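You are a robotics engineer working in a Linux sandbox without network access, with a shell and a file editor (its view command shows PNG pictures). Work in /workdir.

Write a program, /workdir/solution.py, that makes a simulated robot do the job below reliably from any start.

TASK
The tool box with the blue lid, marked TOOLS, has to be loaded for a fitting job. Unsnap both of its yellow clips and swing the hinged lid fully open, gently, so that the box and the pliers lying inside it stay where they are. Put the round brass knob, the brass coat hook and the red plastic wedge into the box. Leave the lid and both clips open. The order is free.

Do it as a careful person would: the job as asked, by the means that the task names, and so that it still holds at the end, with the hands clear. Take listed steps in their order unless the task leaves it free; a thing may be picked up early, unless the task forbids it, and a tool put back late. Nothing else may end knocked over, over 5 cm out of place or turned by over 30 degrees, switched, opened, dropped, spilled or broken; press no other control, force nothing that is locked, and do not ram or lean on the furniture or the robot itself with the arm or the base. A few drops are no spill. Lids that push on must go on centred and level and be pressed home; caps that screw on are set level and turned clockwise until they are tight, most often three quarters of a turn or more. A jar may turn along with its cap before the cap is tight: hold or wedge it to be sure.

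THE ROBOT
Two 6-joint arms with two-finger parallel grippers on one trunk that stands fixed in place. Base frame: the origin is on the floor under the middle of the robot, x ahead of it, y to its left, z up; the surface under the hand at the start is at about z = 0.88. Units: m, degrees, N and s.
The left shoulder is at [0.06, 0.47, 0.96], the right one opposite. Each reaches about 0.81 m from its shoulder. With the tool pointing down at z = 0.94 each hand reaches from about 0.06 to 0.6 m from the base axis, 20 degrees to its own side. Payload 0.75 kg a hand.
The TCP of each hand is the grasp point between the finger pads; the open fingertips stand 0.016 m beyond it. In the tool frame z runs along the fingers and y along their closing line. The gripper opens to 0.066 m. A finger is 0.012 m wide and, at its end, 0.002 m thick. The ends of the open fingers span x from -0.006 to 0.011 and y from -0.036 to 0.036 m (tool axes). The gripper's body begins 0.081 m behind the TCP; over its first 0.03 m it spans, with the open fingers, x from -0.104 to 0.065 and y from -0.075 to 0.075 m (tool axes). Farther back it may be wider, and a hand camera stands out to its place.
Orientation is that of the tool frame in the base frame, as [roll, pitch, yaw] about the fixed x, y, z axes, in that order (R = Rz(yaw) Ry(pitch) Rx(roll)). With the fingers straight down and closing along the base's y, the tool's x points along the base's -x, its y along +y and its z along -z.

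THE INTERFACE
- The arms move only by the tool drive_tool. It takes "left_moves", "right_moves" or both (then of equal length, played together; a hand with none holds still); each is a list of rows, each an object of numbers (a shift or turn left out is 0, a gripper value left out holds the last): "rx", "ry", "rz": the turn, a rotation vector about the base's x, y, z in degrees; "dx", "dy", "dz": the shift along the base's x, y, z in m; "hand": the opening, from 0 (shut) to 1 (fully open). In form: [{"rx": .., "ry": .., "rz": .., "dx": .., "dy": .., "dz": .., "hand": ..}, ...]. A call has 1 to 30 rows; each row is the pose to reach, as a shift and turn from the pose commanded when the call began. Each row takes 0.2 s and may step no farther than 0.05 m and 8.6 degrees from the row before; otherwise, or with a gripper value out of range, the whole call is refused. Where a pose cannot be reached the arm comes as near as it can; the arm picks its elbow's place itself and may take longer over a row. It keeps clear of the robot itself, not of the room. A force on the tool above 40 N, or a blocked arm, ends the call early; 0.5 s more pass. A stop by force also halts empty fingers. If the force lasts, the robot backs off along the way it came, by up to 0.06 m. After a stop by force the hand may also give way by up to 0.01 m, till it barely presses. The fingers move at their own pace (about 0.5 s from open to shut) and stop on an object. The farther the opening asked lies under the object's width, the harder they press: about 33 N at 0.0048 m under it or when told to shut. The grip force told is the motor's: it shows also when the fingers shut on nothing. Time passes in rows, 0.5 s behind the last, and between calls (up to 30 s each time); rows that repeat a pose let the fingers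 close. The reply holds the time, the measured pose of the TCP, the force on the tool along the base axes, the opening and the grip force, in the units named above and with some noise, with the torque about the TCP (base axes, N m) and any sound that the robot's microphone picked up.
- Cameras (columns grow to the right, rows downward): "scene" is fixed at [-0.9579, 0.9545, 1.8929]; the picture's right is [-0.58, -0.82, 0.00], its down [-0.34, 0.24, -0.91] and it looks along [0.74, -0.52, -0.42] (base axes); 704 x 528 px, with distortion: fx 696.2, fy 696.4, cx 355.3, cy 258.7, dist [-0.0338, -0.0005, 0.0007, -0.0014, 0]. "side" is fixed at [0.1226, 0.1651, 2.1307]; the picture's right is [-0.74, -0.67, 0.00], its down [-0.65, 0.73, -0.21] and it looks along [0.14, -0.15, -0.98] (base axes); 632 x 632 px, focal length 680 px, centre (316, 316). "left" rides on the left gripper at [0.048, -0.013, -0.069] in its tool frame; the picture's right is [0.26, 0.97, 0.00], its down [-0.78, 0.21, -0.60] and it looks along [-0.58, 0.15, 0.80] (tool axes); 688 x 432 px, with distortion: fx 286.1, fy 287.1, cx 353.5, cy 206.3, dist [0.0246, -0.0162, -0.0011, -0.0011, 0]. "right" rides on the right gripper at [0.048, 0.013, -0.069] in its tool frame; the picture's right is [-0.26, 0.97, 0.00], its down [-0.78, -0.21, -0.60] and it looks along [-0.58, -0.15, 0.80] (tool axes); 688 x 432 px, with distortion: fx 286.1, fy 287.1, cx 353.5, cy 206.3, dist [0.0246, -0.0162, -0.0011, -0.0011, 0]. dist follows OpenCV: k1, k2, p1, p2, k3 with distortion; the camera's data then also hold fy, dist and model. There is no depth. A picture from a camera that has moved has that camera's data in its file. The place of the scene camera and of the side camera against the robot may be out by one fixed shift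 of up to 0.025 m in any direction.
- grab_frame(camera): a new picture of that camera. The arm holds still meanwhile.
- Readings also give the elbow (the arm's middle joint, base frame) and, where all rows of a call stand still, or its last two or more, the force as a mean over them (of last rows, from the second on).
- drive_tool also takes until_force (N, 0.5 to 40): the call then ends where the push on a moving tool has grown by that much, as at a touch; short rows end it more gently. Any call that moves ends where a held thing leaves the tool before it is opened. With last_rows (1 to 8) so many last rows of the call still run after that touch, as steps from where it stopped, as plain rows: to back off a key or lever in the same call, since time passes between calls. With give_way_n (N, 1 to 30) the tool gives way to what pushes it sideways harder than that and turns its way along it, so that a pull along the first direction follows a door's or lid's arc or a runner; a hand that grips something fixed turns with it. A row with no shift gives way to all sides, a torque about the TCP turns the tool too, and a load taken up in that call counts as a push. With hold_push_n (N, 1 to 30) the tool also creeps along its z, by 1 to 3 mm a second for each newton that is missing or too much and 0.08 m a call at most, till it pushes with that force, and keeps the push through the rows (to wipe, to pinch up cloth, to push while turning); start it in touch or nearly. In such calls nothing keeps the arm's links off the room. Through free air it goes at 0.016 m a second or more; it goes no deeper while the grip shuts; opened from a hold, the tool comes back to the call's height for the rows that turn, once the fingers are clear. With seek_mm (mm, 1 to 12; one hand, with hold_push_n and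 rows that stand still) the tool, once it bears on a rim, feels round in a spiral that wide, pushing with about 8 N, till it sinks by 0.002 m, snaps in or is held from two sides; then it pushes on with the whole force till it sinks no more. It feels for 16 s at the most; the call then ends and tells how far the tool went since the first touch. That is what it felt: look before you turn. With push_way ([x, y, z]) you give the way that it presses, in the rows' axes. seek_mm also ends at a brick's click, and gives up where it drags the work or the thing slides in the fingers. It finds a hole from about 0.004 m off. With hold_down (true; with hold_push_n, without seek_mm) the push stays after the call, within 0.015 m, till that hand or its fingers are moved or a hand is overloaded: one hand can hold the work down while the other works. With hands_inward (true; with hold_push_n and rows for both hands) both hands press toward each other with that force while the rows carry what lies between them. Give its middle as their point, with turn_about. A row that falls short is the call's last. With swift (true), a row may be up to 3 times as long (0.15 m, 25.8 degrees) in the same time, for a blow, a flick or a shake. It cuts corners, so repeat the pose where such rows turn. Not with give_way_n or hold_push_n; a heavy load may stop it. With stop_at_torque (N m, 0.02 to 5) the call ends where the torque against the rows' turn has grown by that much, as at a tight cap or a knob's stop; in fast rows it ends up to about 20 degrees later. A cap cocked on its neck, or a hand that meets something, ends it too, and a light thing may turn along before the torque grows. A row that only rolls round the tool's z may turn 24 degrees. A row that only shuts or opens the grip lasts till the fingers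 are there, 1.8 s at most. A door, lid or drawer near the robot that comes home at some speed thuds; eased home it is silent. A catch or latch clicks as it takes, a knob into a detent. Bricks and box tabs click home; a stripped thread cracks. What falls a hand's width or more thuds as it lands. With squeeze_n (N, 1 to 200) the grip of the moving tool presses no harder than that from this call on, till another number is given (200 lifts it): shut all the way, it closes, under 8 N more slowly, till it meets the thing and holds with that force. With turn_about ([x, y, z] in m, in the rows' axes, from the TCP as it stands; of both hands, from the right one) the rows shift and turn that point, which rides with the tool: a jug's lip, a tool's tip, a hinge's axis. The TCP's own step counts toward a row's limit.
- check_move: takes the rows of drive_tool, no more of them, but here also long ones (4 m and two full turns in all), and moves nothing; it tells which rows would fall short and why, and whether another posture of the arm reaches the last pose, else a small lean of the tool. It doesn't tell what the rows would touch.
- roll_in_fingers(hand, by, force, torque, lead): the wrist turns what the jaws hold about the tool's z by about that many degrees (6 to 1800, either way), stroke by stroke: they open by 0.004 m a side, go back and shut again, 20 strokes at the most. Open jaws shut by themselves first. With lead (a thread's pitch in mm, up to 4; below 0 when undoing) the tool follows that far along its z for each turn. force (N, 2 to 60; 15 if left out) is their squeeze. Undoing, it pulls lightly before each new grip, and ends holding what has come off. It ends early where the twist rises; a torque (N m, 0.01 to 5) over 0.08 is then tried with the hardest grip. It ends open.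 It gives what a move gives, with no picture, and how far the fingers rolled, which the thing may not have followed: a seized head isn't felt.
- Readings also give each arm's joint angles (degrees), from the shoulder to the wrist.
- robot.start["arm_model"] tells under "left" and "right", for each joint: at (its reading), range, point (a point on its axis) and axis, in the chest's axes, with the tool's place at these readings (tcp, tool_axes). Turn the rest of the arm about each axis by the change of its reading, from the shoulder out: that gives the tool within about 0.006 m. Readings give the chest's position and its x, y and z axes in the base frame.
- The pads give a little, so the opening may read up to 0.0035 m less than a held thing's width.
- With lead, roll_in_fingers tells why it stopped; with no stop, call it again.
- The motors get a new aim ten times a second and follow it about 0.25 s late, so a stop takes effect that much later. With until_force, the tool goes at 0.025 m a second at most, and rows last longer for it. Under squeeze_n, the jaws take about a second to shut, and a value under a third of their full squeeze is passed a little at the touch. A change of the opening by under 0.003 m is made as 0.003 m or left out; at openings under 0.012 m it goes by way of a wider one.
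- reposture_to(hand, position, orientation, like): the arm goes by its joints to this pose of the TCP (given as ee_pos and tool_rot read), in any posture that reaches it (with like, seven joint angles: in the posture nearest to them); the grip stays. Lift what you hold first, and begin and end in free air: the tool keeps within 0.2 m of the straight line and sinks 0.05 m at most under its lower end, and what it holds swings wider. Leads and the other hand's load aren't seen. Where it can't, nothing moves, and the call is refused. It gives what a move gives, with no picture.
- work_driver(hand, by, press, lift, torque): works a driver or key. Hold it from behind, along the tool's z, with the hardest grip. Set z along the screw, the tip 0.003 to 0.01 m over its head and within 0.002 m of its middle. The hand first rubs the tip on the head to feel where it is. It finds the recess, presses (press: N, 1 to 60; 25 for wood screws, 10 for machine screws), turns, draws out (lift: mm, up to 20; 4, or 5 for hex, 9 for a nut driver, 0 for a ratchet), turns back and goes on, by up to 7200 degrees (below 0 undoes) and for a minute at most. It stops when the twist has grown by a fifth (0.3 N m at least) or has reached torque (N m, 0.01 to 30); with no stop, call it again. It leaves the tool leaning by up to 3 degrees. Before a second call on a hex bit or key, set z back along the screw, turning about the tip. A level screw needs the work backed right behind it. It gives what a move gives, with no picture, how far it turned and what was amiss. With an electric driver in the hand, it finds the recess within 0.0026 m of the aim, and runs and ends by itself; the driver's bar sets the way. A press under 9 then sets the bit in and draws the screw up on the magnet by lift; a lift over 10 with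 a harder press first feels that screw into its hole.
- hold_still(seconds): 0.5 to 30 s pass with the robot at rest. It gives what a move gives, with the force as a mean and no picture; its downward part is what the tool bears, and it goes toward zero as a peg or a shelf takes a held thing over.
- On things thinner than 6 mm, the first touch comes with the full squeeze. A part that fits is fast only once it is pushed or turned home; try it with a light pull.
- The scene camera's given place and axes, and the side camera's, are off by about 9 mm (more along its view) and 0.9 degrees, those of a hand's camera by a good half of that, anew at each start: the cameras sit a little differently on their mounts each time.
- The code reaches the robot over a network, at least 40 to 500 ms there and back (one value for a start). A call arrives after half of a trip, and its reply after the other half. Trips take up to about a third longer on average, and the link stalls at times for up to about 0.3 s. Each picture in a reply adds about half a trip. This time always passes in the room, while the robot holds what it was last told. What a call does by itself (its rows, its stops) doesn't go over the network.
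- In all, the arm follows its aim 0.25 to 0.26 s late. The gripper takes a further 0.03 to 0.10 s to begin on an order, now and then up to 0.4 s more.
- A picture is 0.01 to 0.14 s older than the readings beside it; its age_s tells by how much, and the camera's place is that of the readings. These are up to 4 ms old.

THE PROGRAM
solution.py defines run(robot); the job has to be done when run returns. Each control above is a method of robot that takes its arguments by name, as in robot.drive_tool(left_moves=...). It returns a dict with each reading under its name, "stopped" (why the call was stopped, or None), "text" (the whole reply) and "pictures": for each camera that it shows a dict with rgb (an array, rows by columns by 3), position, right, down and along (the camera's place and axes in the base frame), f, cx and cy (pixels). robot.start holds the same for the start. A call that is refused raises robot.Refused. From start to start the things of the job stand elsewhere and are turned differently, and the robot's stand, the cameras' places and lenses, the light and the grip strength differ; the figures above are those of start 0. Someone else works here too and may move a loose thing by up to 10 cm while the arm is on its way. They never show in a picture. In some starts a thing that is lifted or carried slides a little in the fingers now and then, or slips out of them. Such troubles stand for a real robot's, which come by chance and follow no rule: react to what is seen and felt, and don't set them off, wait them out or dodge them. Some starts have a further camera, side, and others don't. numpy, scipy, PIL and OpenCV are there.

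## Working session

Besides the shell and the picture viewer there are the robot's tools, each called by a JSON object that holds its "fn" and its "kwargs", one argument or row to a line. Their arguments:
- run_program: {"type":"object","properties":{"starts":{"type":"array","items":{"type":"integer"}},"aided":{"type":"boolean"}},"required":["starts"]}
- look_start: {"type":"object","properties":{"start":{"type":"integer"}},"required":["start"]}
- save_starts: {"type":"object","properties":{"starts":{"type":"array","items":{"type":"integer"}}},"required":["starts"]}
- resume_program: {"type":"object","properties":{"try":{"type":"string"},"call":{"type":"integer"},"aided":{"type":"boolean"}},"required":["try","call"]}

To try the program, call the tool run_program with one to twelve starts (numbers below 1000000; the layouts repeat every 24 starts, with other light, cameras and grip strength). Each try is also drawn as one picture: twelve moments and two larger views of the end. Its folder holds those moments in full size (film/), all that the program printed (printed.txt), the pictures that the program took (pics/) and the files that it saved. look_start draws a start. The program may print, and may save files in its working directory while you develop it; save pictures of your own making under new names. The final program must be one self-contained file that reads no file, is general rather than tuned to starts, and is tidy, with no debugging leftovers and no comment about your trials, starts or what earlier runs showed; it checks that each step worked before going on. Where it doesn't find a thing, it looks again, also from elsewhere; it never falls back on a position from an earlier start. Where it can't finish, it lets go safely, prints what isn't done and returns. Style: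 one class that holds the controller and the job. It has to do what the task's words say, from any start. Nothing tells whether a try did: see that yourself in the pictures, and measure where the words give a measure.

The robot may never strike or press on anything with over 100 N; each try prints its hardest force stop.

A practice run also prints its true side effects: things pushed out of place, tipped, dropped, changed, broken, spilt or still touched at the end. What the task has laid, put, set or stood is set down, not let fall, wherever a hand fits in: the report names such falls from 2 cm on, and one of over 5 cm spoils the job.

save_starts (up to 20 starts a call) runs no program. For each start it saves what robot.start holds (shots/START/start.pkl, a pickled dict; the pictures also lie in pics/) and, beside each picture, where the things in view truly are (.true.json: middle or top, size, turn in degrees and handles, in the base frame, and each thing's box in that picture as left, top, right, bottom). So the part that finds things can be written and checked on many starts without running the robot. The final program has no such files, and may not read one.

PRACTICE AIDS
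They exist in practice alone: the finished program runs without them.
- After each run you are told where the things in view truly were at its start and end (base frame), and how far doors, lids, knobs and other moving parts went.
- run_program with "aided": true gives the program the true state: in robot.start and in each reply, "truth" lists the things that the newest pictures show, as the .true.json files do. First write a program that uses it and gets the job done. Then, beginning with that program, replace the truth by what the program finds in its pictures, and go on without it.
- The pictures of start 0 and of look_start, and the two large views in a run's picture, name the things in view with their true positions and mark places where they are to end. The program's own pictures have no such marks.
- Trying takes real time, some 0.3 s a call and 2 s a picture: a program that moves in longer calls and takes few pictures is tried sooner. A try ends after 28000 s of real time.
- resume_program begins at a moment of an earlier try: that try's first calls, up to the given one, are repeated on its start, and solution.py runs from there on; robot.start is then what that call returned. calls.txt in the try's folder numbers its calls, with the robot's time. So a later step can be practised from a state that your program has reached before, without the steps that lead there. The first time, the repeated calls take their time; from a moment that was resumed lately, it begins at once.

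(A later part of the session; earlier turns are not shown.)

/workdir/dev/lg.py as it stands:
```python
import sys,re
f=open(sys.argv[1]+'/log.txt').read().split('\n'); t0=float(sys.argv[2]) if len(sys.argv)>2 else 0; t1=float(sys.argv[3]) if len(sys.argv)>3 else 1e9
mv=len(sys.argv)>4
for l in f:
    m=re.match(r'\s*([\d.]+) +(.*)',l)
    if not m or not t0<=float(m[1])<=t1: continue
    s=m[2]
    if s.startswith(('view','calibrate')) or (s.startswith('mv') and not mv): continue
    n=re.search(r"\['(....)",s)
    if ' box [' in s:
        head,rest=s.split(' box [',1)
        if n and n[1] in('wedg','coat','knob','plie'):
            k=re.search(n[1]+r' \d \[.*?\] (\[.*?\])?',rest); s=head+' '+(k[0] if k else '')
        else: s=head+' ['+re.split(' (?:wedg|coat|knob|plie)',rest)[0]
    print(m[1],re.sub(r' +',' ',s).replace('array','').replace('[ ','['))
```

```bash
cd /workdir && for s in 970 979 994; do echo == $s; python3 dev/lg.py runs/033_start$s 110 2000 | cut -c1-200; done
```

```text
== 970
121.8 find_box [-1] True [0.5065 -0.204 0.0022]
121.8 inspect_clip [-1] [0.507 -0.204 0.002] [3, -2, 0] ang [89, 88, 0] [90.0, 90.0, -0.0]
121.8 open_clip [-1] [0.507 -0.204 0.002] [3, -2, 0] ang [89, 88, 0] [90.0, 90.0, -0.0]
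150.5 inspect_lid ['right'] [0.509 -0.201 0.011] [4, 1, 1] ang [89, 88, 86] [90.0, 90.0, 90.3]
150.5 open_lid [] [0.509 -0.201 0.011] [4, 1, 1] ang [89, 88, 86] [90.0, 90.0, 90.3]
155.2 recognise ['pliers'] 0 ('pliers', 0, 0.86, 5397) 
155.2 locate ['pliers'] plie 0 [0.506 -0.201] [9, 2, 0]
164.3 recognise ['coat hook'] 0 ('coat hook', 0, 0.92, 2923) 
164.3 locate ['coat hook'] coat 0 [0.351 0.111] [0, 0, 0]
164.3 landing ['coat hook'] price 208.80 left hold 0.09 tilt 15 w 0.045 [0.46 -0.263 0.908] 3.8s
164.3 landing ['coat hook'] price 0.20 right hold 0.14 tilt 25 w 0.045 [0.507 -0.082 0.904] 4.9s
164.3 landing ['coat hook'] price 209.08 left hold 0.04 tilt 5 w 0.045 [0.501 -0.076 0.905] 4.5s
164.3 landing ['coat hook'] price 0.18 right hold 0.12 tilt 20 w 0.045 [0.508 -0.082 0.904] 4.4s
197.6 track ['right', 'coat hook'] True ('coat hook', 0, 0.97, 4862) [0.509 -0.201 0.011] [4, 1, 1] ang [89, 88, 86] [90.0, 90.0, 90.3]
200.4 track ['right', 'coat hook'] True ('coat hook', 0, 0.97, 6935) [0.509 -0.201 0.011] [4, 1, 1] ang [89, 88, 86] [90.0, 90.0, 90.3]
203.2 take ['coat hook'] RAISED RuntimeError('the coat hook was not grasped well')
203.2 put_in ['coat hook'] RAISED RuntimeError('the coat hook was not grasped well')
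206.8 let_go [] [0.509 -0.201 0.011] [4, 1, 1] ang [89, 88, 86] [90.0, 90.0, 90.3]
219.3 MOVED coat hook [0.351, 0.111, 0.887] [0.336, 0.128, 0.887] tilt 0
226.3 find_box [] True [0.5062 -0.2029 0.0026]
226.3 inspect_box [] [0.506 -0.203 0.003] [1, -1, 0] ang [89, 88, 86] [90.0, 90.0, 90.3]
232.7 recognise ['coat hook'] 0 ('coat hook', 0, 0.91, 3081) 
232.7 locate ['coat hook'] coat 0 [0.336 0.127] [0, -1, 1]
232.7 landing ['coat hook'] price 209.16 left hold 0.09 tilt 15 w 0.045 [0.495 -0.078 0.913] 6.0s
232.7 landing ['coat hook'] price 0.20 right hold 0.14 tilt 25 w 0.045 [0.505 -0.086 0.904] 5.5s
232.7 landing ['coat hook'] price 209.07 left hold 0.04 tilt 5 w 0.045 [0.482 -0.078 0.908] 4.7s
232.7 landing ['coat hook'] price 0.19 right hold 0.14 tilt 25 w 0.045 [0.506 -0.079 0.904] 5.7s
270.2 track ['right', 'coat hook'] True ('coat hook', 0, 0.97, 4984) [0.506 -0.203 0.003] [1, -1, 0] ang [89, 88, 86] [90.0, 90.0, 90.3]
274.3 track ['right', 'coat hook'] True ('coat hook', 0, 0.97, 7052) [0.506 -0.203 0.003] [1, -1, 0] ang [89, 88, 86] [90.0, 90.0, 90.3]
277.6 take ['coat hook'] RAISED RuntimeError('the coat hook was not grasped well')
277.6 put_in ['coat hook'] RAISED RuntimeError('the coat hook was not grasped well')
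281.5 let_go [] RAISED RuntimeError('a move was stopped in row 1 (right hand): the force on the tool passed its limit at 40 N (the readings are from after the stop); the commanded pose is now the meas
281.5 stow ['coat hook'] RAISED RuntimeError('a move was stopped in row 1 (right hand): the force on the tool passed its limit at 40 N (the readings are from after the stop); the commanded pose is now
284.3 let_go [] [0.506 -0.203 0.003] [1, -1, 0] ang [89, 88, 86] [90.0, 90.0, 90.3]
295.3 MOVED coat hook [0.336, 0.128, 0.887] [0.327, 0.147, 0.887] tilt 0
295.3 recognise ['coat hook'] 0 ('coat hook', 0, 0.82, 2832) 
295.3 locate ['coat hook'] coat 0 [0.328 0.147] [1, 0, 0]
295.3 landing ['coat hook'] price 208.87 left hold 0.12 tilt 20 w 0.045 [0.456 -0.296 0.913] 5.7s
295.3 landing ['coat hook'] price 0.23 right hold 0.17 tilt 30 w 0.045 [0.506 -0.08 0.904] 5.9s
295.3 landing ['coat hook'] price 209.15 left hold 0.10 tilt 15 w 0.045 [0.501 -0.079 0.911] 5.1s
295.3 landing ['coat hook'] price 0.22 right hold 0.17 tilt 30 w 0.045 [0.506 -0.081 0.904] 5.6s
333.3 track ['right', 'coat hook'] True ('coat hook', 0, 0.97, 4273) [0.506 -0.203 0.003] [1, -1, 0] ang [89, 88, 86] [90.0, 90.0, 90.3]
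335.8 track ['right', 'coat hook'] True ('coat hook', 0, 0.98, 6611) [0.506 -0.203 0.003] [1, -1, 0] ang [89, 88, 86] [90.0, 90.0, 90.3]
339.1 take ['coat hook'] coat 0 [0.328 0.149] [1, 2, 0]
363.9 MOVED coat hook [0.327, 0.147, 0.887] [0.485, -0.073, 0.892] tilt 0
363.9 track ['right', 'coat hook'] False ('coat hook', 0, 0.88, 1161) [0.506 -0.203 0.003] [1, -1, 0] ang [89, 88, 86] [90.0, 90.0, 90.3]
363.9 put_in ['coat hook'] False coat 0 [0.482 -0.074] [-3, -1, 0]
372.3 recognise ['coat hook'] 0 ('coat hook', 0, 0.84, 2140) 
372.3 locate ['coat hook'] coat 0 [0.482 -0.073] [-3, 0, 0]
372.3 stow ['coat hook'] coat 0 [0.482 -0.073] [-3, 0, 0]
378.7 recognise ['wedge'] 0 ('wedge', 0, 0.99, 8491) 
378.7 locate ['wedge'] wedg 0 [0.598 -0.606] [6, 3, 0]
378.7 landing ['wedge'] price 0.90 right hold 0.04 tilt 5 w 0.042 [0.536 -0.332 0.911] 8.3s
378.7 landing ['wedge'] price 1.04 right hold 0.06 tilt 0 w 0.042 [0.536 -0.329 0.914] 6.6s
378.7 shifting ['wedge'] price 3.50 right hold 0.20 tilt 35 w 0.000 [0.5176 -0.6169 1.3614] 16.0s
406.6 track ['right', 'wedge'] True ('wedge', 0, 1.0, 17071) [0.506 -0.203 0.003] [1, -1, 0] ang [89, 88, 86] [90.0, 90.0, 90.3]
410.1 take ['wedge'] wedg 0 [0.595 -0.609] [3, 0, 0]
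416.8 shift ['wedge'] wedg 0 [0.519 -0.619] [-73, -10, 0]
418.9 MOVED levelling wedge [0.592, -0.609, 0.887] [0.512, -0.628, 0.887] tilt 0
418.9 recognise ['wedge'] 0 ('wedge', 0, 0.98, 8347) 
418.9 locate ['wedge'] wedg 0 [0.513 -0.628] [1, 0, 0]
418.9 landing ['wedge'] price 0.91 right hold 0.07 tilt 10 w 0.042 [0.538 -0.331 0.91 ] 6.0s
418.9 landing ['wedge'] price 0.94 right hold 0.07 tilt 10 w 0.042 [0.538 -0.332 0.911] 7.0s
442.2 track ['right', 'wedge'] True ('wedge', 0, 1.0, 17777) [0.506 -0.203 0.003] [1, -1, 0] ang [89, 88, 86] [90.0, 90.0, 90.3]
444.5 track ['right', 'wedge'] True ('wedge', 0, 1.0, 25165) [0.506 -0.203 0.003] [1, -1, 0] ang [89, 88, 86] [90.0, 90.0, 90.3]
447.8 take ['wedge'] wedg 0 [0.514 -0.628] [2, 0, 0]
467.2 MOVED levelling wedge [0.512, -0.628, 0.887] [0.547, -0.321, 0.892] tilt 0
467.2 track ['right', 'wedge'] True ('wedge', 0, 0.99, 5181) [0.506 -0.203 0.003] [2, -1, 0] ang [89, 88, 86] [90.0, 90.0, 90.4]
467.2 put_in ['wedge'] True wedg 0 [0.55 -0.323] [3, -2, 0]
467.2 stow ['wedge'] wedg 0 [0.55 -0.323] [3, -2, 0]
470.4 recognise ['knob'] 0 ('knob', 0, 0.9, 1796) 
470.4 locate ['knob'] knob 0 [0.444 -0.534] [3, 0, 101]
470.4 landing ['knob'] price 0.28 right hold 0.12 tilt -20 w 0.018 [0.544 -0.082 0.919] 6.3s
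470.4 landing ['knob'] price 0.36 right hold 0.15 tilt 25 w 0.018 [0.542 -0.089 0.918] 6.7s
487.6 track ['right', 'knob'] True ('knob', 0, 0.85, 3245) [0.506 -0.203 0.003] [2, -1, 0] ang [89, 88, 86] [90.0, 90.0, 90.4]
490.0 track ['right', 'knob'] True ('knob', 0, 0.89, 4495) [0.506 -0.203 0.003] [2, -1, 0] ang [89, 88, 86] [90.0, 90.0, 90.4]
492.9 take ['knob'] knob 0 [0.444 -0.532] [3, 2, 101]
513.3 MOVED cabinet knob [0.441, -0.534, 0.892] [0.547, -0.076, 0.897] tilt 0
513.3 track ['right', 'knob'] True ('knob', 0, 0.85, 874) [0.506 -0.203 0.003] [2, -1, 0] ang [89, 88, 86] [90.0, 90.0, 90.4]
513.3 put_in ['knob'] True knob 0 [0.55 -0.076] [3, 0, 98]
513.3 stow ['knob'] knob 0 [0.55 -0.076] [3, 0, 98]
516.4 END [0.506 -0.203 0.003] [2, -1, 0] ang [89, 88, 86] [90.0, 90.0, 90.4]
== 979
124.2 find_box [-1] True [0.455 -0.125 0.0131]
124.2 inspect_clip [-1] [0.455 -0.125 0.013] [-5, 1, 1] ang [89, 90, 0] [90.0, 90.0, -0.0]
124.2 open_clip [-1] [0.455 -0.125 0.013] [-5, 1, 1] ang [89, 90, 0] [90.0, 90.0, -0.0]
150.2 inspect_lid ['right'] [0.457 -0.123 0.021] [-3, 3, 1] ang [89, 90, 100] [90.0, 90.0, 100.0]
150.2 open_lid [] [0.457 -0.123 0.021] [-3, 3, 1] ang [89, 90, 100] [90.0, 90.0, 100.0]
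153.6 recognise ['pliers'] 0 ('pliers', 0, 0.85, 5094) 
153.6 locate ['pliers'] plie 0 [0.455 -0.124] [3, 3, 1]
162.7 recognise ['coat hook'] 0 ('coat hook', 0, 0.87, 2883) 
162.7 locate ['coat hook'] coat 0 [0.447 0.159] [-4, -6, 1]
162.7 landing ['coat hook'] price 102.48 left hold 0.18 tilt -25 w 0.045 [0.498 -0.007 0.912] 5.9s
162.7 landing ['coat hook'] price 102.74 left hold 0.42 tilt -25 w 0.045 [0.498 -0.006 0.912] 4.9s
162.7 landing ['coat hook'] price 1.02 right hold 0.84 tilt -45 w 0.045 [0.453 0.01 0.907] 4.7s
162.7 landing ['coat hook'] price 1.05 right hold 0.76 tilt -50 w 0.045 [0.453 0.009 0.909] 4.7s
162.7 shifting ['coat hook'] price 3.74 left hold 0.19 tilt -35 w 0.000 [0.3377 0.12 3.2856] 22.1s
190.2 track ['left', 'coat hook'] True ('coat hook', 0, 0.95, 7906) [0.457 -0.123 0.021] [-3, 3, 1] ang [89, 90, 100] [90.0, 90.0, 100.0]
194.4 take ['coat hook'] coat 0 [0.447 0.16 ] [-4, -5, 1]
201.9 shift ['coat hook'] coat 0 [0.338 0.119] [-113, -46, 1]
203.9 recognise ['coat hook'] 0 ('coat hook', 0, 0.86, 3086) 
203.9 locate ['coat hook'] coat 0 [0.448 0.16 ] [-3, -6, 1]
203.9 landing ['coat hook'] price 102.40 left hold 0.16 tilt -25 w 0.045 [0.496 -0.005 0.912] 5.2s
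203.9 landing ['coat hook'] price 102.12 left hold 0.09 tilt -15 w 0.045 [0.494 -0.004 0.913] 6.0s
203.9 landing ['coat hook'] price 1.05 right hold 0.76 tilt -50 w 0.045 [0.454 0.009 0.909] 4.8s
203.9 landing ['coat hook'] price 1.07 right hold 0.89 tilt -45 w 0.045 [0.455 0.01 0.907] 5.6s
203.9 shifting ['coat hook'] price 3.77 left hold 0.19 tilt -35 w 0.000 [0.3377 0.1236 3.2856] 23.4s
232.3 track ['left', 'coat hook'] True ('coat hook', 0, 0.95, 7917) [0.457 -0.123 0.021] [-3, 3, 1] ang [89, 90, 100] [90.0, 90.0, 100.0]
235.9 take ['coat hook'] coat 0 [0.447 0.16 ] [-4, -6, 1]
243.2 shift ['coat hook'] coat 0 [0.344 0.119] [-107, -47, 2]
246.1 MOVED coat hook [0.451, 0.166, 0.887] [0.341, 0.132, 0.887] tilt 0
246.1 recognise ['coat hook'] 0 ('coat hook', 0, 0.87, 2821) 
246.1 locate ['coat hook'] coat 0 [0.337 0.126] [-4, -6, 1]
246.1 landing ['coat hook'] price 103.53 left hold 0.49 tilt -45 w 0.045 [0.498 -0.011 0.918] 3.9s
246.1 landing ['coat hook'] price 1.25 right hold 1.04 tilt -45 w 0.045 [0.453 0.01 0.907] 4.4s
246.1 landing ['coat hook'] price 103.61 left hold 0.49 tilt -45 w 0.045 [0.497 -0.013 0.917] 4.2s
246.1 landing ['coat hook'] price 1.22 right hold 1.04 tilt -45 w 0.045 [0.453 0.01 0.907] 4.9s
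278.4 track ['right', 'coat hook'] True ('coat hook', 0, 0.56, 3022) [0.457 -0.123 0.021] [-3, 3, 1] ang [89, 90, 100] [90.0, 90.0, 100.0]
282.8 track ['right', 'coat hook'] True ('coat hook', 0, 0.48, 3352) [0.457 -0.123 0.021] [-3, 3, 1] ang [89, 90, 100] [90.0, 90.0, 100.0]
285.9 take ['coat hook'] RAISED RuntimeError('the coat hook was not grasped well')
285.9 put_in ['coat hook'] RAISED RuntimeError('the coat hook was not grasped well')
289.4 let_go [] [0.457 -0.123 0.021] [-3, 3, 1] ang [89, 90, 100] [90.0, 90.0, 100.0]
300.6 MOVED coat hook [0.341, 0.132, 0.887] [0.357, 0.11, 0.887] tilt 0
307.8 find_box [] True [0.4546 -0.1254 0.0166]
307.8 inspect_box [] [0.455 -0.125 0.017] [-5, 1, 1] ang [89, 90, 100] [90.0, 90.0, 100.0]
314.2 recognise ['coat hook'] 0 ('coat hook', 0, 0.82, 2159) 
314.2 locate ['coat hook'] coat 0 [0.355 0.104] [-2, -6, 0]
314.2 landing ['coat hook'] price 102.09 left hold 0.12 tilt -20 w 0.045 [0.495 -0.007 0.911] 4.9s
314.2 landing ['coat hook'] price 102.48 left hold 0.12 tilt -20 w 0.045 [0.494 -0.005 0.911] 4.9s
314.2 landing ['coat hook'] price 1.02 right hold 0.76 tilt -50 w 0.045 [0.453 0.007 0.908] 6.9s
314.2 landing ['coat hook'] price 1.02 right hold 0.77 tilt -50 w 0.045 [0.451 0.007 0.908] 6.3s
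314.2 shifting ['coat hook'] price 3.32 left hold 0.20 tilt -35 w 0.000 [0.3377 0.1171 3.3772] 24.7s
345.9 track ['left', 'coat hook'] True ('coat hook', 0, 0.94, 7532) [0.455 -0.125 0.017] [-5, 1, 1] ang [89, 90, 100] [90.0, 90.0, 100.0]
349.6 take ['coat hook'] coat 0 [0.354 0.104] [-3, -6, 1]
355.1 shift ['coat hook'] coat 0 [0.339 0.112] [-18, 2, 1]
358.1 MOVED coat hook [0.357, 0.11, 0.887] [0.344, 0.128, 0.887] tilt 0
358.1 recognise ['coat hook'] 0 ('coat hook', 0, 0.86, 2435) 
358.1 locate ['coat hook'] coat 0 [0.34 0.123] [-4, -5, 1]
358.1 landing ['coat hook'] price 104.36 left hold 0.76 tilt -50 w 0.045 [0.496 -0.014 0.917] 4.5s
358.1 landing ['coat hook'] price 1.04 right hold 0.79 tilt -50 w 0.045 [0.453 0.006 0.908] 4.9s
358.1 landing ['coat hook'] price 103.91 left hold 0.84 tilt -45 w 0.045 [0.496 -0.015 0.917] 3.4s
358.1 landing ['coat hook'] price 1.05 right hold 0.79 tilt -50 w 0.045 [0.453 0.006 0.908] 5.6s
392.4 track ['right', 'coat hook'] True ('coat hook', 0, 0.58, 2716) [0.455 -0.125 0.017] [-5, 1, 1] ang [89, 90, 100] [90.0, 90.0, 100.0]
395.2 track ['right', 'coat hook'] True ('coat hook', 0, 0.61, 3589) [0.455 -0.125 0.017] [-5, 1, 1] ang [89, 90, 100] [90.0, 90.0, 100.0]
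398.5 take ['coat hook'] coat 0 [0.343 0.126] [-1, -2, -2]
401.8 put_in ['coat hook'] RAISED RuntimeError('a move was stopped in row 2 (right hand): the force on the tool passed its limit at 40 N (the readings are from after the stop); the commanded pose is n
411.6 let_go [] [0.455 -0.125 0.017] [-5, 1, 1] ang [89, 90, 100] [90.0, 90.0, 100.0]
430.9 find_box [] True [0.4541 -0.1259 0.0122]
430.9 inspect_box [] [0.454 -0.126 0.012] [-6, 0, 1] ang [89, 90, 100] [90.0, 90.0, 100.0]
438.0 recognise ['coat hook'] 0 ('coat hook', 0, 0.87, 2178) 
438.0 locate ['coat hook'] coat 0 [0.339 0.124] [-4, -6, 1]
438.0 landing ['coat hook'] price 103.62 left hold 0.61 tilt -45 w 0.045 [0.494 -0.014 0.918] 4.4s
438.0 landing ['coat hook'] price 1.14 right hold 0.89 tilt -50 w 0.045 [0.45 0.007 0.908] 6.0s
438.0 landing ['coat hook'] price 103.71 left hold 0.61 tilt -45 w 0.045 [0.496 -0.015 0.917] 4.2s
438.0 landing ['coat hook'] price 1.14 right hold 0.89 tilt -50 w 0.045 [0.45 0.006 0.908] 6.8s
472.6 track ['right', 'coat hook'] True ('coat hook', 0, 0.5, 2730) [0.454 -0.126 0.012] [-6, 0, 1] ang [89, 90, 100] [90.0, 90.0, 100.0]
477.6 take ['coat hook'] RAISED RuntimeError('a move was stopped in row 1 (right hand): the force on the tool passed its limit at 40 N (the readings are from after the stop); the commanded pose is now
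477.6 put_in ['coat hook'] RAISED RuntimeError('a move was stopped in row 1 (right hand): the force on the tool passed its limit at 40 N (the readings are from after the stop); the commanded pose is n
481.2 let_go [] [0.454 -0.126 0.012] [-6, 0, 1] ang [89, 90, 100] [90.0, 90.0, 100.0]
500.5 find_box [] True [0.4541 -0.1259 0.0144]
500.5 inspect_box [] [0.454 -0.126 0.014] [-6, 0, 1] ang [89, 90, 100] [90.0, 90.0, 100.0]
507.4 recognise ['coat hook'] 0 ('coat hook', 0, 0.86, 2545) 
507.4 locate ['coat hook'] coat 0 [0.339 0.123] [-4, -7, 1]
507.4 landing ['coat hook'] price 103.68 left hold 0.65 tilt -45 w 0.045 [0.494 -0.014 0.917] 5.0s
507.4 landing ['coat hook'] price 1.10 right hold 0.84 tilt -50 w 0.045 [0.452 0.006 0.908] 6.6s
507.4 landing ['coat hook'] price 103.69 left hold 0.65 tilt -45 w 0.045 [0.496 -0.014 0.917] 5.0s
507.4 landing ['coat hook'] price 1.09 right hold 0.84 tilt -50 w 0.045 [0.451 0.006 0.908] 6.2s
543.1 track ['right', 'coat hook'] True ('coat hook', 0, 0.55, 2896) [0.454 -0.126 0.014] [-6, 0, 1] ang [89, 90, 100] [90.0, 90.0, 100.0]
545.6 track ['right', 'coat hook'] True ('coat hook', 0, 0.59, 3509) [0.454 -0.126 0.014] [-6, 0, 1] ang [89, 90, 100] [90.0, 90.0, 100.0]
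548.9 take ['coat hook'] coat 0 [0.341 0.128] [-2, -2, -1]
569.7 MOVED coat hook [0.343, 0.13, 0.887] [0.456, 0.004, 0.892] tilt 0
569.7 track ['right', 'coat hook'] True ('coat hook', 0, 0.74, 886) [0.454 -0.126 0.014] [-6, 0, 1] ang [89, 90, 100] [90.0, 90.0, 100.0]
569.7 put_in ['coat hook'] True coat 0 [0.455 0.007] [-1, 3, 0]
569.7 stow ['coat hook'] coat 0 [0.455 0.007] [-1, 3, 0]
573.5 recognise ['wedge'] 0 ('wedge', 0, 0.93, 8207) 
573.5 locate ['wedge'] wedg 0 [0.485 -0.465] [-2, 2, 1]
573.5 landing ['wedge'] price 1.07 right hold 0.09 tilt 5 w 0.042 [0.489 -0.253 0.911] 9.3s
573.5 landing ['wedge'] price 1.09 right hold 0.02 tilt 0 w 0.042 [0.487 -0.251 0.913] 8.8s
600.7 track ['right', 'wedge'] True ('wedge', 0, 0.68, 13834) [0.454 -0.126 0.014] [-6, 0, 1] ang [89, 90, 100] [90.0, 90.0, 100.0]
604.9 track ['right', 'wedge'] True ('wedge', 0, 0.63, 18116) [0.454 -0.126 0.014] [-6, 0, 1] ang [89, 90, 100] [90.0, 90.0, 100.0]
608.0 take ['wedge'] wedg 0 [0.484 -0.466] [-3, 1, 0]
632.8 MOVED levelling wedge [0.487, -0.467, 0.887] [0.503, -0.246, 0.892] tilt 0
632.8 track ['right', 'wedge'] True ('wedge', 0, 0.96, 3925) [0.454 -0.126 0.014] [-6, 0, 1] ang [89, 90, 100] [90.0, 90.0, 100.0]
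632.8 put_in ['wedge'] True wedg 0 [0.5 -0.244] [-3, 2, 1]
632.8 stow ['wedge'] wedg 0 [0.5 -0.244] [-3, 2, 1]
636.5 recognise ['knob'] 0 ('knob', 0, 0.81, 1446) 
636.5 locate ['knob'] knob 0 [0.347 -0.399] [-3, 2, 156]
636.5 landing ['knob'] price 0.32 right hold 0.16 tilt -25 w 0.018 [0.498 -0.02 0.918] 6.1s
636.5 landing ['knob'] price 0.32 right hold 0.15 tilt 15 w 0.018 [0.435 -0.248 0.917] 6.1s
653.7 track ['right', 'knob'] True ('knob', 0, 0.83, 2767) [0.454 -0.126 0.014] [-6, 0, 1] ang [89, 90, 100] [90.0, 90.0, 100.0]
656.2 track ['right', 'knob'] True ('knob', 0, 0.91, 3720) [0.454 -0.126 0.014] [-6, 0, 1] ang [89, 90, 100] [90.0, 90.0, 100.0]
659.3 take ['knob'] knob 0 [0.347 -0.401] [-3, 0, 156]
679.9 MOVED cabinet knob [0.35, -0.401, 0.892] [0.505, -0.018, 0.897] tilt 0
679.9 track ['right', 'knob'] True ('knob', 0, 0.86, 822) [0.454 -0.126 0.014] [-6, 0, 1] ang [89, 90, 100] [90.0, 90.0, 100.0]
679.9 put_in ['knob'] True knob 0 [0.5 -0.016] [-5, 2, 156]
679.9 stow ['knob'] knob 0 [0.5 -0.016] [-5, 2, 156]
683.5 END [0.454 -0.126 0.014] [-6, 0, 1] ang [89, 90, 100] [90.0, 90.0, 100.0]
== 994
110.5 find_box [-1] True [0.5095 -0.202 -0.0087]
110.5 inspect_clip [-1] [0.51 -0.202 -0.009] [4, 0, 0] ang [90, 0, 0] [90.0, 0.0, -0.0]
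137.6 find_box [-1] True [0.509 -0.205 -0.0153]
137.6 inspect_clip [-1] [0.509 -0.205 -0.015] [4, -4, -1] ang [90, 89, 0] [90.0, 90.0, -0.0]
137.6 open_clip [-1] [0.509 -0.205 -0.015] [4, -4, -1] ang [90, 89, 0] [90.0, 90.0, -0.0]
163.7 inspect_lid ['right'] [0.511 -0.202 0.008] [6, -1, 0] ang [90, 89, 85] [90.0, 90.0, 90.2]
163.7 open_lid [] [0.511 -0.202 0.008] [6, -1, 0] ang [90, 89, 85] [90.0, 90.0, 90.2]
168.8 recognise ['pliers'] 0 ('pliers', 0, 0.87, 5207) 
168.8 locate ['pliers'] plie 0 [0.507 -0.199] [9, 3, 0]
178.1 recognise ['coat hook'] 0 ('coat hook', 0, 0.94, 3133) 
178.1 locate ['coat hook'] coat 0 [0.353 0.11 ] [2, -1, 0]
178.1 landing ['coat hook'] price 208.52 left hold 0.04 tilt 5 w 0.045 [0.524 -0.058 0.919] 4.1s
178.1 landing ['coat hook'] price 0.19 right hold 0.14 tilt 25 w 0.045 [0.51 -0.08 0.904] 4.7s
178.1 landing ['coat hook'] price 209.15 left hold 0.04 tilt -5 w 0.045 [0.477 -0.076 0.909] 4.6s
178.1 landing ['coat hook'] price 0.18 right hold 0.12 tilt 20 w 0.045 [0.51 -0.081 0.904] 4.7s
209.9 track ['right', 'coat hook'] True ('coat hook', 0, 0.97, 4667) [0.511 -0.202 0.008] [6, -1, 0] ang [90, 89, 85] [90.0, 90.0, 90.2]
215.1 track ['right', 'coat hook'] True ('coat hook', 0, 0.96, 6709) [0.511 -0.202 0.008] [6, -1, 0] ang [90, 89, 85] [90.0, 90.0, 90.2]
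218.8 take ['coat hook'] RAISED RuntimeError('the coat hook was not grasped well')
218.8 put_in ['coat hook'] RAISED RuntimeError('the coat hook was not grasped well')
222.9 let_go [] [0.511 -0.202 0.008] [6, -1, 0] ang [90, 89, 85] [90.0, 90.0, 90.2]
243.3 find_box [] True [0.5085 -0.2011 -0.0009]
243.3 inspect_box [] [0.509 -0.201 -0.001] [4, 0, 0] ang [90, 89, 85] [90.0, 90.0, 90.2]
250.2 recognise ['coat hook'] 0 ('coat hook', 0, 0.94, 2971) 
250.2 locate ['coat hook'] coat 0 [0.352 0.11 ] [1, -1, 0]
250.2 landing ['coat hook'] price 208.61 left hold 0.07 tilt 10 w 0.045 [0.458 -0.292 0.91 ] 4.4s
250.2 landing ['coat hook'] price 0.20 right hold 0.11 tilt 20 w 0.045 [0.509 -0.324 0.905] 4.9s
250.2 landing ['coat hook'] price 209.01 left hold 0.04 tilt 5 w 0.045 [0.495 -0.075 0.907] 5.0s
250.2 landing ['coat hook'] price 0.17 right hold 0.11 tilt 20 w 0.045 [0.508 -0.082 0.904] 6.1s
287.9 track ['right', 'coat hook'] True ('coat hook', 0, 0.96, 4914) [0.509 -0.201 -0.001] [4, 0, 0] ang [90, 89, 85] [90.0, 90.0, 90.2]
293.1 track ['right', 'coat hook'] True ('coat hook', 0, 0.96, 6703) [0.509 -0.201 -0.001] [4, 0, 0] ang [90, 89, 85] [90.0, 90.0, 90.2]
296.7 take ['coat hook'] RAISED RuntimeError('the coat hook was not grasped well')
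296.7 put_in ['coat hook'] RAISED RuntimeError('the coat hook was not grasped well')
301.2 let_go [] [0.509 -0.201 -0.001] [4, 0, 0] ang [90, 89, 85] [90.0, 90.0, 90.2]
313.7 MOVED coat hook [0.351, 0.111, 0.887] [0.341, 0.133, 0.887] tilt 0
321.5 find_box [] True [0.5085 -0.2011 0.0035]
321.5 inspect_box [] [0.509 -0.201 0.003] [4, 0, 0] ang [90, 89, 85] [90.0, 90.0, 90.2]
328.4 recognise ['coat hook'] 0 ('coat hook', 0, 0.91, 3386) 
328.4 locate ['coat hook'] coat 0 [0.342 0.133] [1, 0, 0]
328.4 landing ['coat hook'] price 208.70 left hold 0.04 tilt 5 w 0.045 [0.518 -0.053 0.919] 5.2s
328.4 landing ['coat hook'] price 0.22 right hold 0.17 tilt 30 w 0.045 [0.508 -0.08 0.904] 6.2s
328.4 landing ['coat hook'] price 208.69 left hold 0.04 tilt 5 w 0.045 [0.52 -0.055 0.919] 5.2s
328.4 landing ['coat hook'] price 0.26 right hold 0.20 tilt -35 w 0.045 [0.508 -0.078 0.905] 5.6s
366.9 track ['right', 'coat hook'] True ('coat hook', 0, 0.97, 4342) [0.509 -0.201 0.003] [4, 0, 0] ang [90, 89, 85] [90.0, 90.0, 90.2]
372.1 track ['right', 'coat hook'] True ('coat hook', 0, 0.97, 7156) [0.509 -0.201 0.003] [4, 0, 0] ang [90, 89, 85] [90.0, 90.0, 90.2]
376.4 take ['coat hook'] coat 0 [0.343 0.136] [2, 3, 0]
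404.4 MOVED coat hook [0.341, 0.133, 0.887] [0.504, -0.062, 0.892] tilt 0
404.4 track ['right', 'coat hook'] True ('coat hook', 0, 0.83, 1068) [0.509 -0.201 0.003] [4, 0, 0] ang [90, 89, 85] [90.0, 90.0, 90.2]
404.4 put_in ['coat hook'] True coat 0 [0.503 -0.063] [-1, -1, 0]
404.4 stow ['coat hook'] coat 0 [0.503 -0.063] [-1, -1, 0]
409.5 recognise ['wedge'] 0 ('wedge', 0, 0.99, 7738) 
409.5 locate ['wedge'] wedg 0 [0.592 -0.609] [0, 0, 0]
409.5 landing ['wedge'] price 0.84 right hold 0.07 tilt 10 w 0.042 [0.535 -0.331 0.91 ] 8.1s
409.5 landing ['wedge'] price 1.22 right hold 0.13 tilt 15 w 0.042 [0.553 -0.311 0.91 ] 6.8s
409.5 shifting ['wedge'] price 3.55 right hold 0.17 tilt 30 w 0.000 [0.4935 -0.6185 1.3614] 15.2s
429.2 track ['right', 'wedge'] True ('wedge', 0, 1.0, 15344) [0.509 -0.201 0.003] [4, 0, 0] ang [90, 89, 85] [90.0, 90.0, 90.2]
433.3 take ['wedge'] wedg 0 [0.592 -0.609] [0, 0, 0]
441.0 shift ['wedge'] wedg 0 [0.496 -0.622] [-96, -13, -1]
443.1 MOVED levelling wedge [0.592, -0.609, 0.887] [0.498, -0.627, 0.887] tilt 0
443.1 recognise ['wedge'] 0 ('wedge', 0, 0.97, 10255) 
443.1 locate ['wedge'] wedg 0 [0.497 -0.627] [-1, 0, 0]
443.1 landing ['wedge'] price 0.84 right hold 0.07 tilt 10 w 0.042 [0.538 -0.33 0.911] 6.5s
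443.1 landing ['wedge'] price 0.78 right hold 0.07 tilt 10 w 0.042 [0.535 -0.33 0.91 ] 6.3s
469.8 track ['right', 'wedge'] True ('wedge', 0, 1.0, 17238) [0.509 -0.201 0.003] [4, 0, 0] ang [90, 89, 85] [90.0, 90.0, 90.2]
474.9 track ['right', 'wedge'] True ('wedge', 0, 1.0, 24553) [0.509 -0.201 0.003] [4, 0, 0] ang [90, 89, 85] [90.0, 90.0, 90.2]
478.9 take ['wedge'] wedg 0 [0.499 -0.627] [1, 0, 0]
500.9 MOVED levelling wedge [0.498, -0.627, 0.887] [0.541, -0.321, 0.892] tilt 0
500.9 track ['right', 'wedge'] True ('wedge', 0, 0.99, 5409) [0.509 -0.201 0.003] [4, 0, 0] ang [90, 89, 85] [90.0, 90.0, 90.2]
500.9 put_in ['wedge'] True wedg 0 [0.544 -0.321] [3, 0, 0]
500.9 stow ['wedge'] wedg 0 [0.544 -0.321] [3, 0, 0]
505.8 recognise ['knob'] 0 ('knob', 0, 0.94, 1667) 
505.8 locate ['knob'] knob 0 [0.443 -0.533] [2, 1, 98]
505.8 landing ['knob'] price 0.35 right hold 0.17 tilt -30 w 0.018 [0.556 -0.228 0.918] 7.3s
505.8 landing ['knob'] price 0.31 right hold 0.12 tilt -20 w 0.018 [0.557 -0.24 0.918] 6.9s
527.9 track ['right', 'knob'] True ('knob', 0, 0.89, 3049) [0.509 -0.201 0.003] [4, 0, 0] ang [90, 89, 85] [90.0, 90.0, 90.2]
531.0 track ['right', 'knob'] True ('knob', 0, 0.83, 4218) [0.509 -0.201 0.003] [4, 0, 0] ang [90, 89, 85] [90.0, 90.0, 90.2]
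534.5 take ['knob'] knob 0 [0.443 -0.531] [2, 3, 98]
554.8 MOVED cabinet knob [0.441, -0.534, 0.892] [0.559, -0.24, 0.897] tilt 0
554.8 track ['right', 'knob'] True ('knob', 0, 0.86, 998) [0.509 -0.201 0.003] [4, 0, 0] ang [90, 89, 85] [90.0, 90.0, 90.2]
554.8 put_in ['knob'] True knob 0 [0.562 -0.239] [3, 1, 98]
554.8 stow ['knob'] knob 0 [0.562 -0.239] [3, 1, 98]
558.1 END [0.509 -0.201 0.003] [4, 0, 0] ang [90, 89, 85] [90.0, 90.0, 90.2]
```

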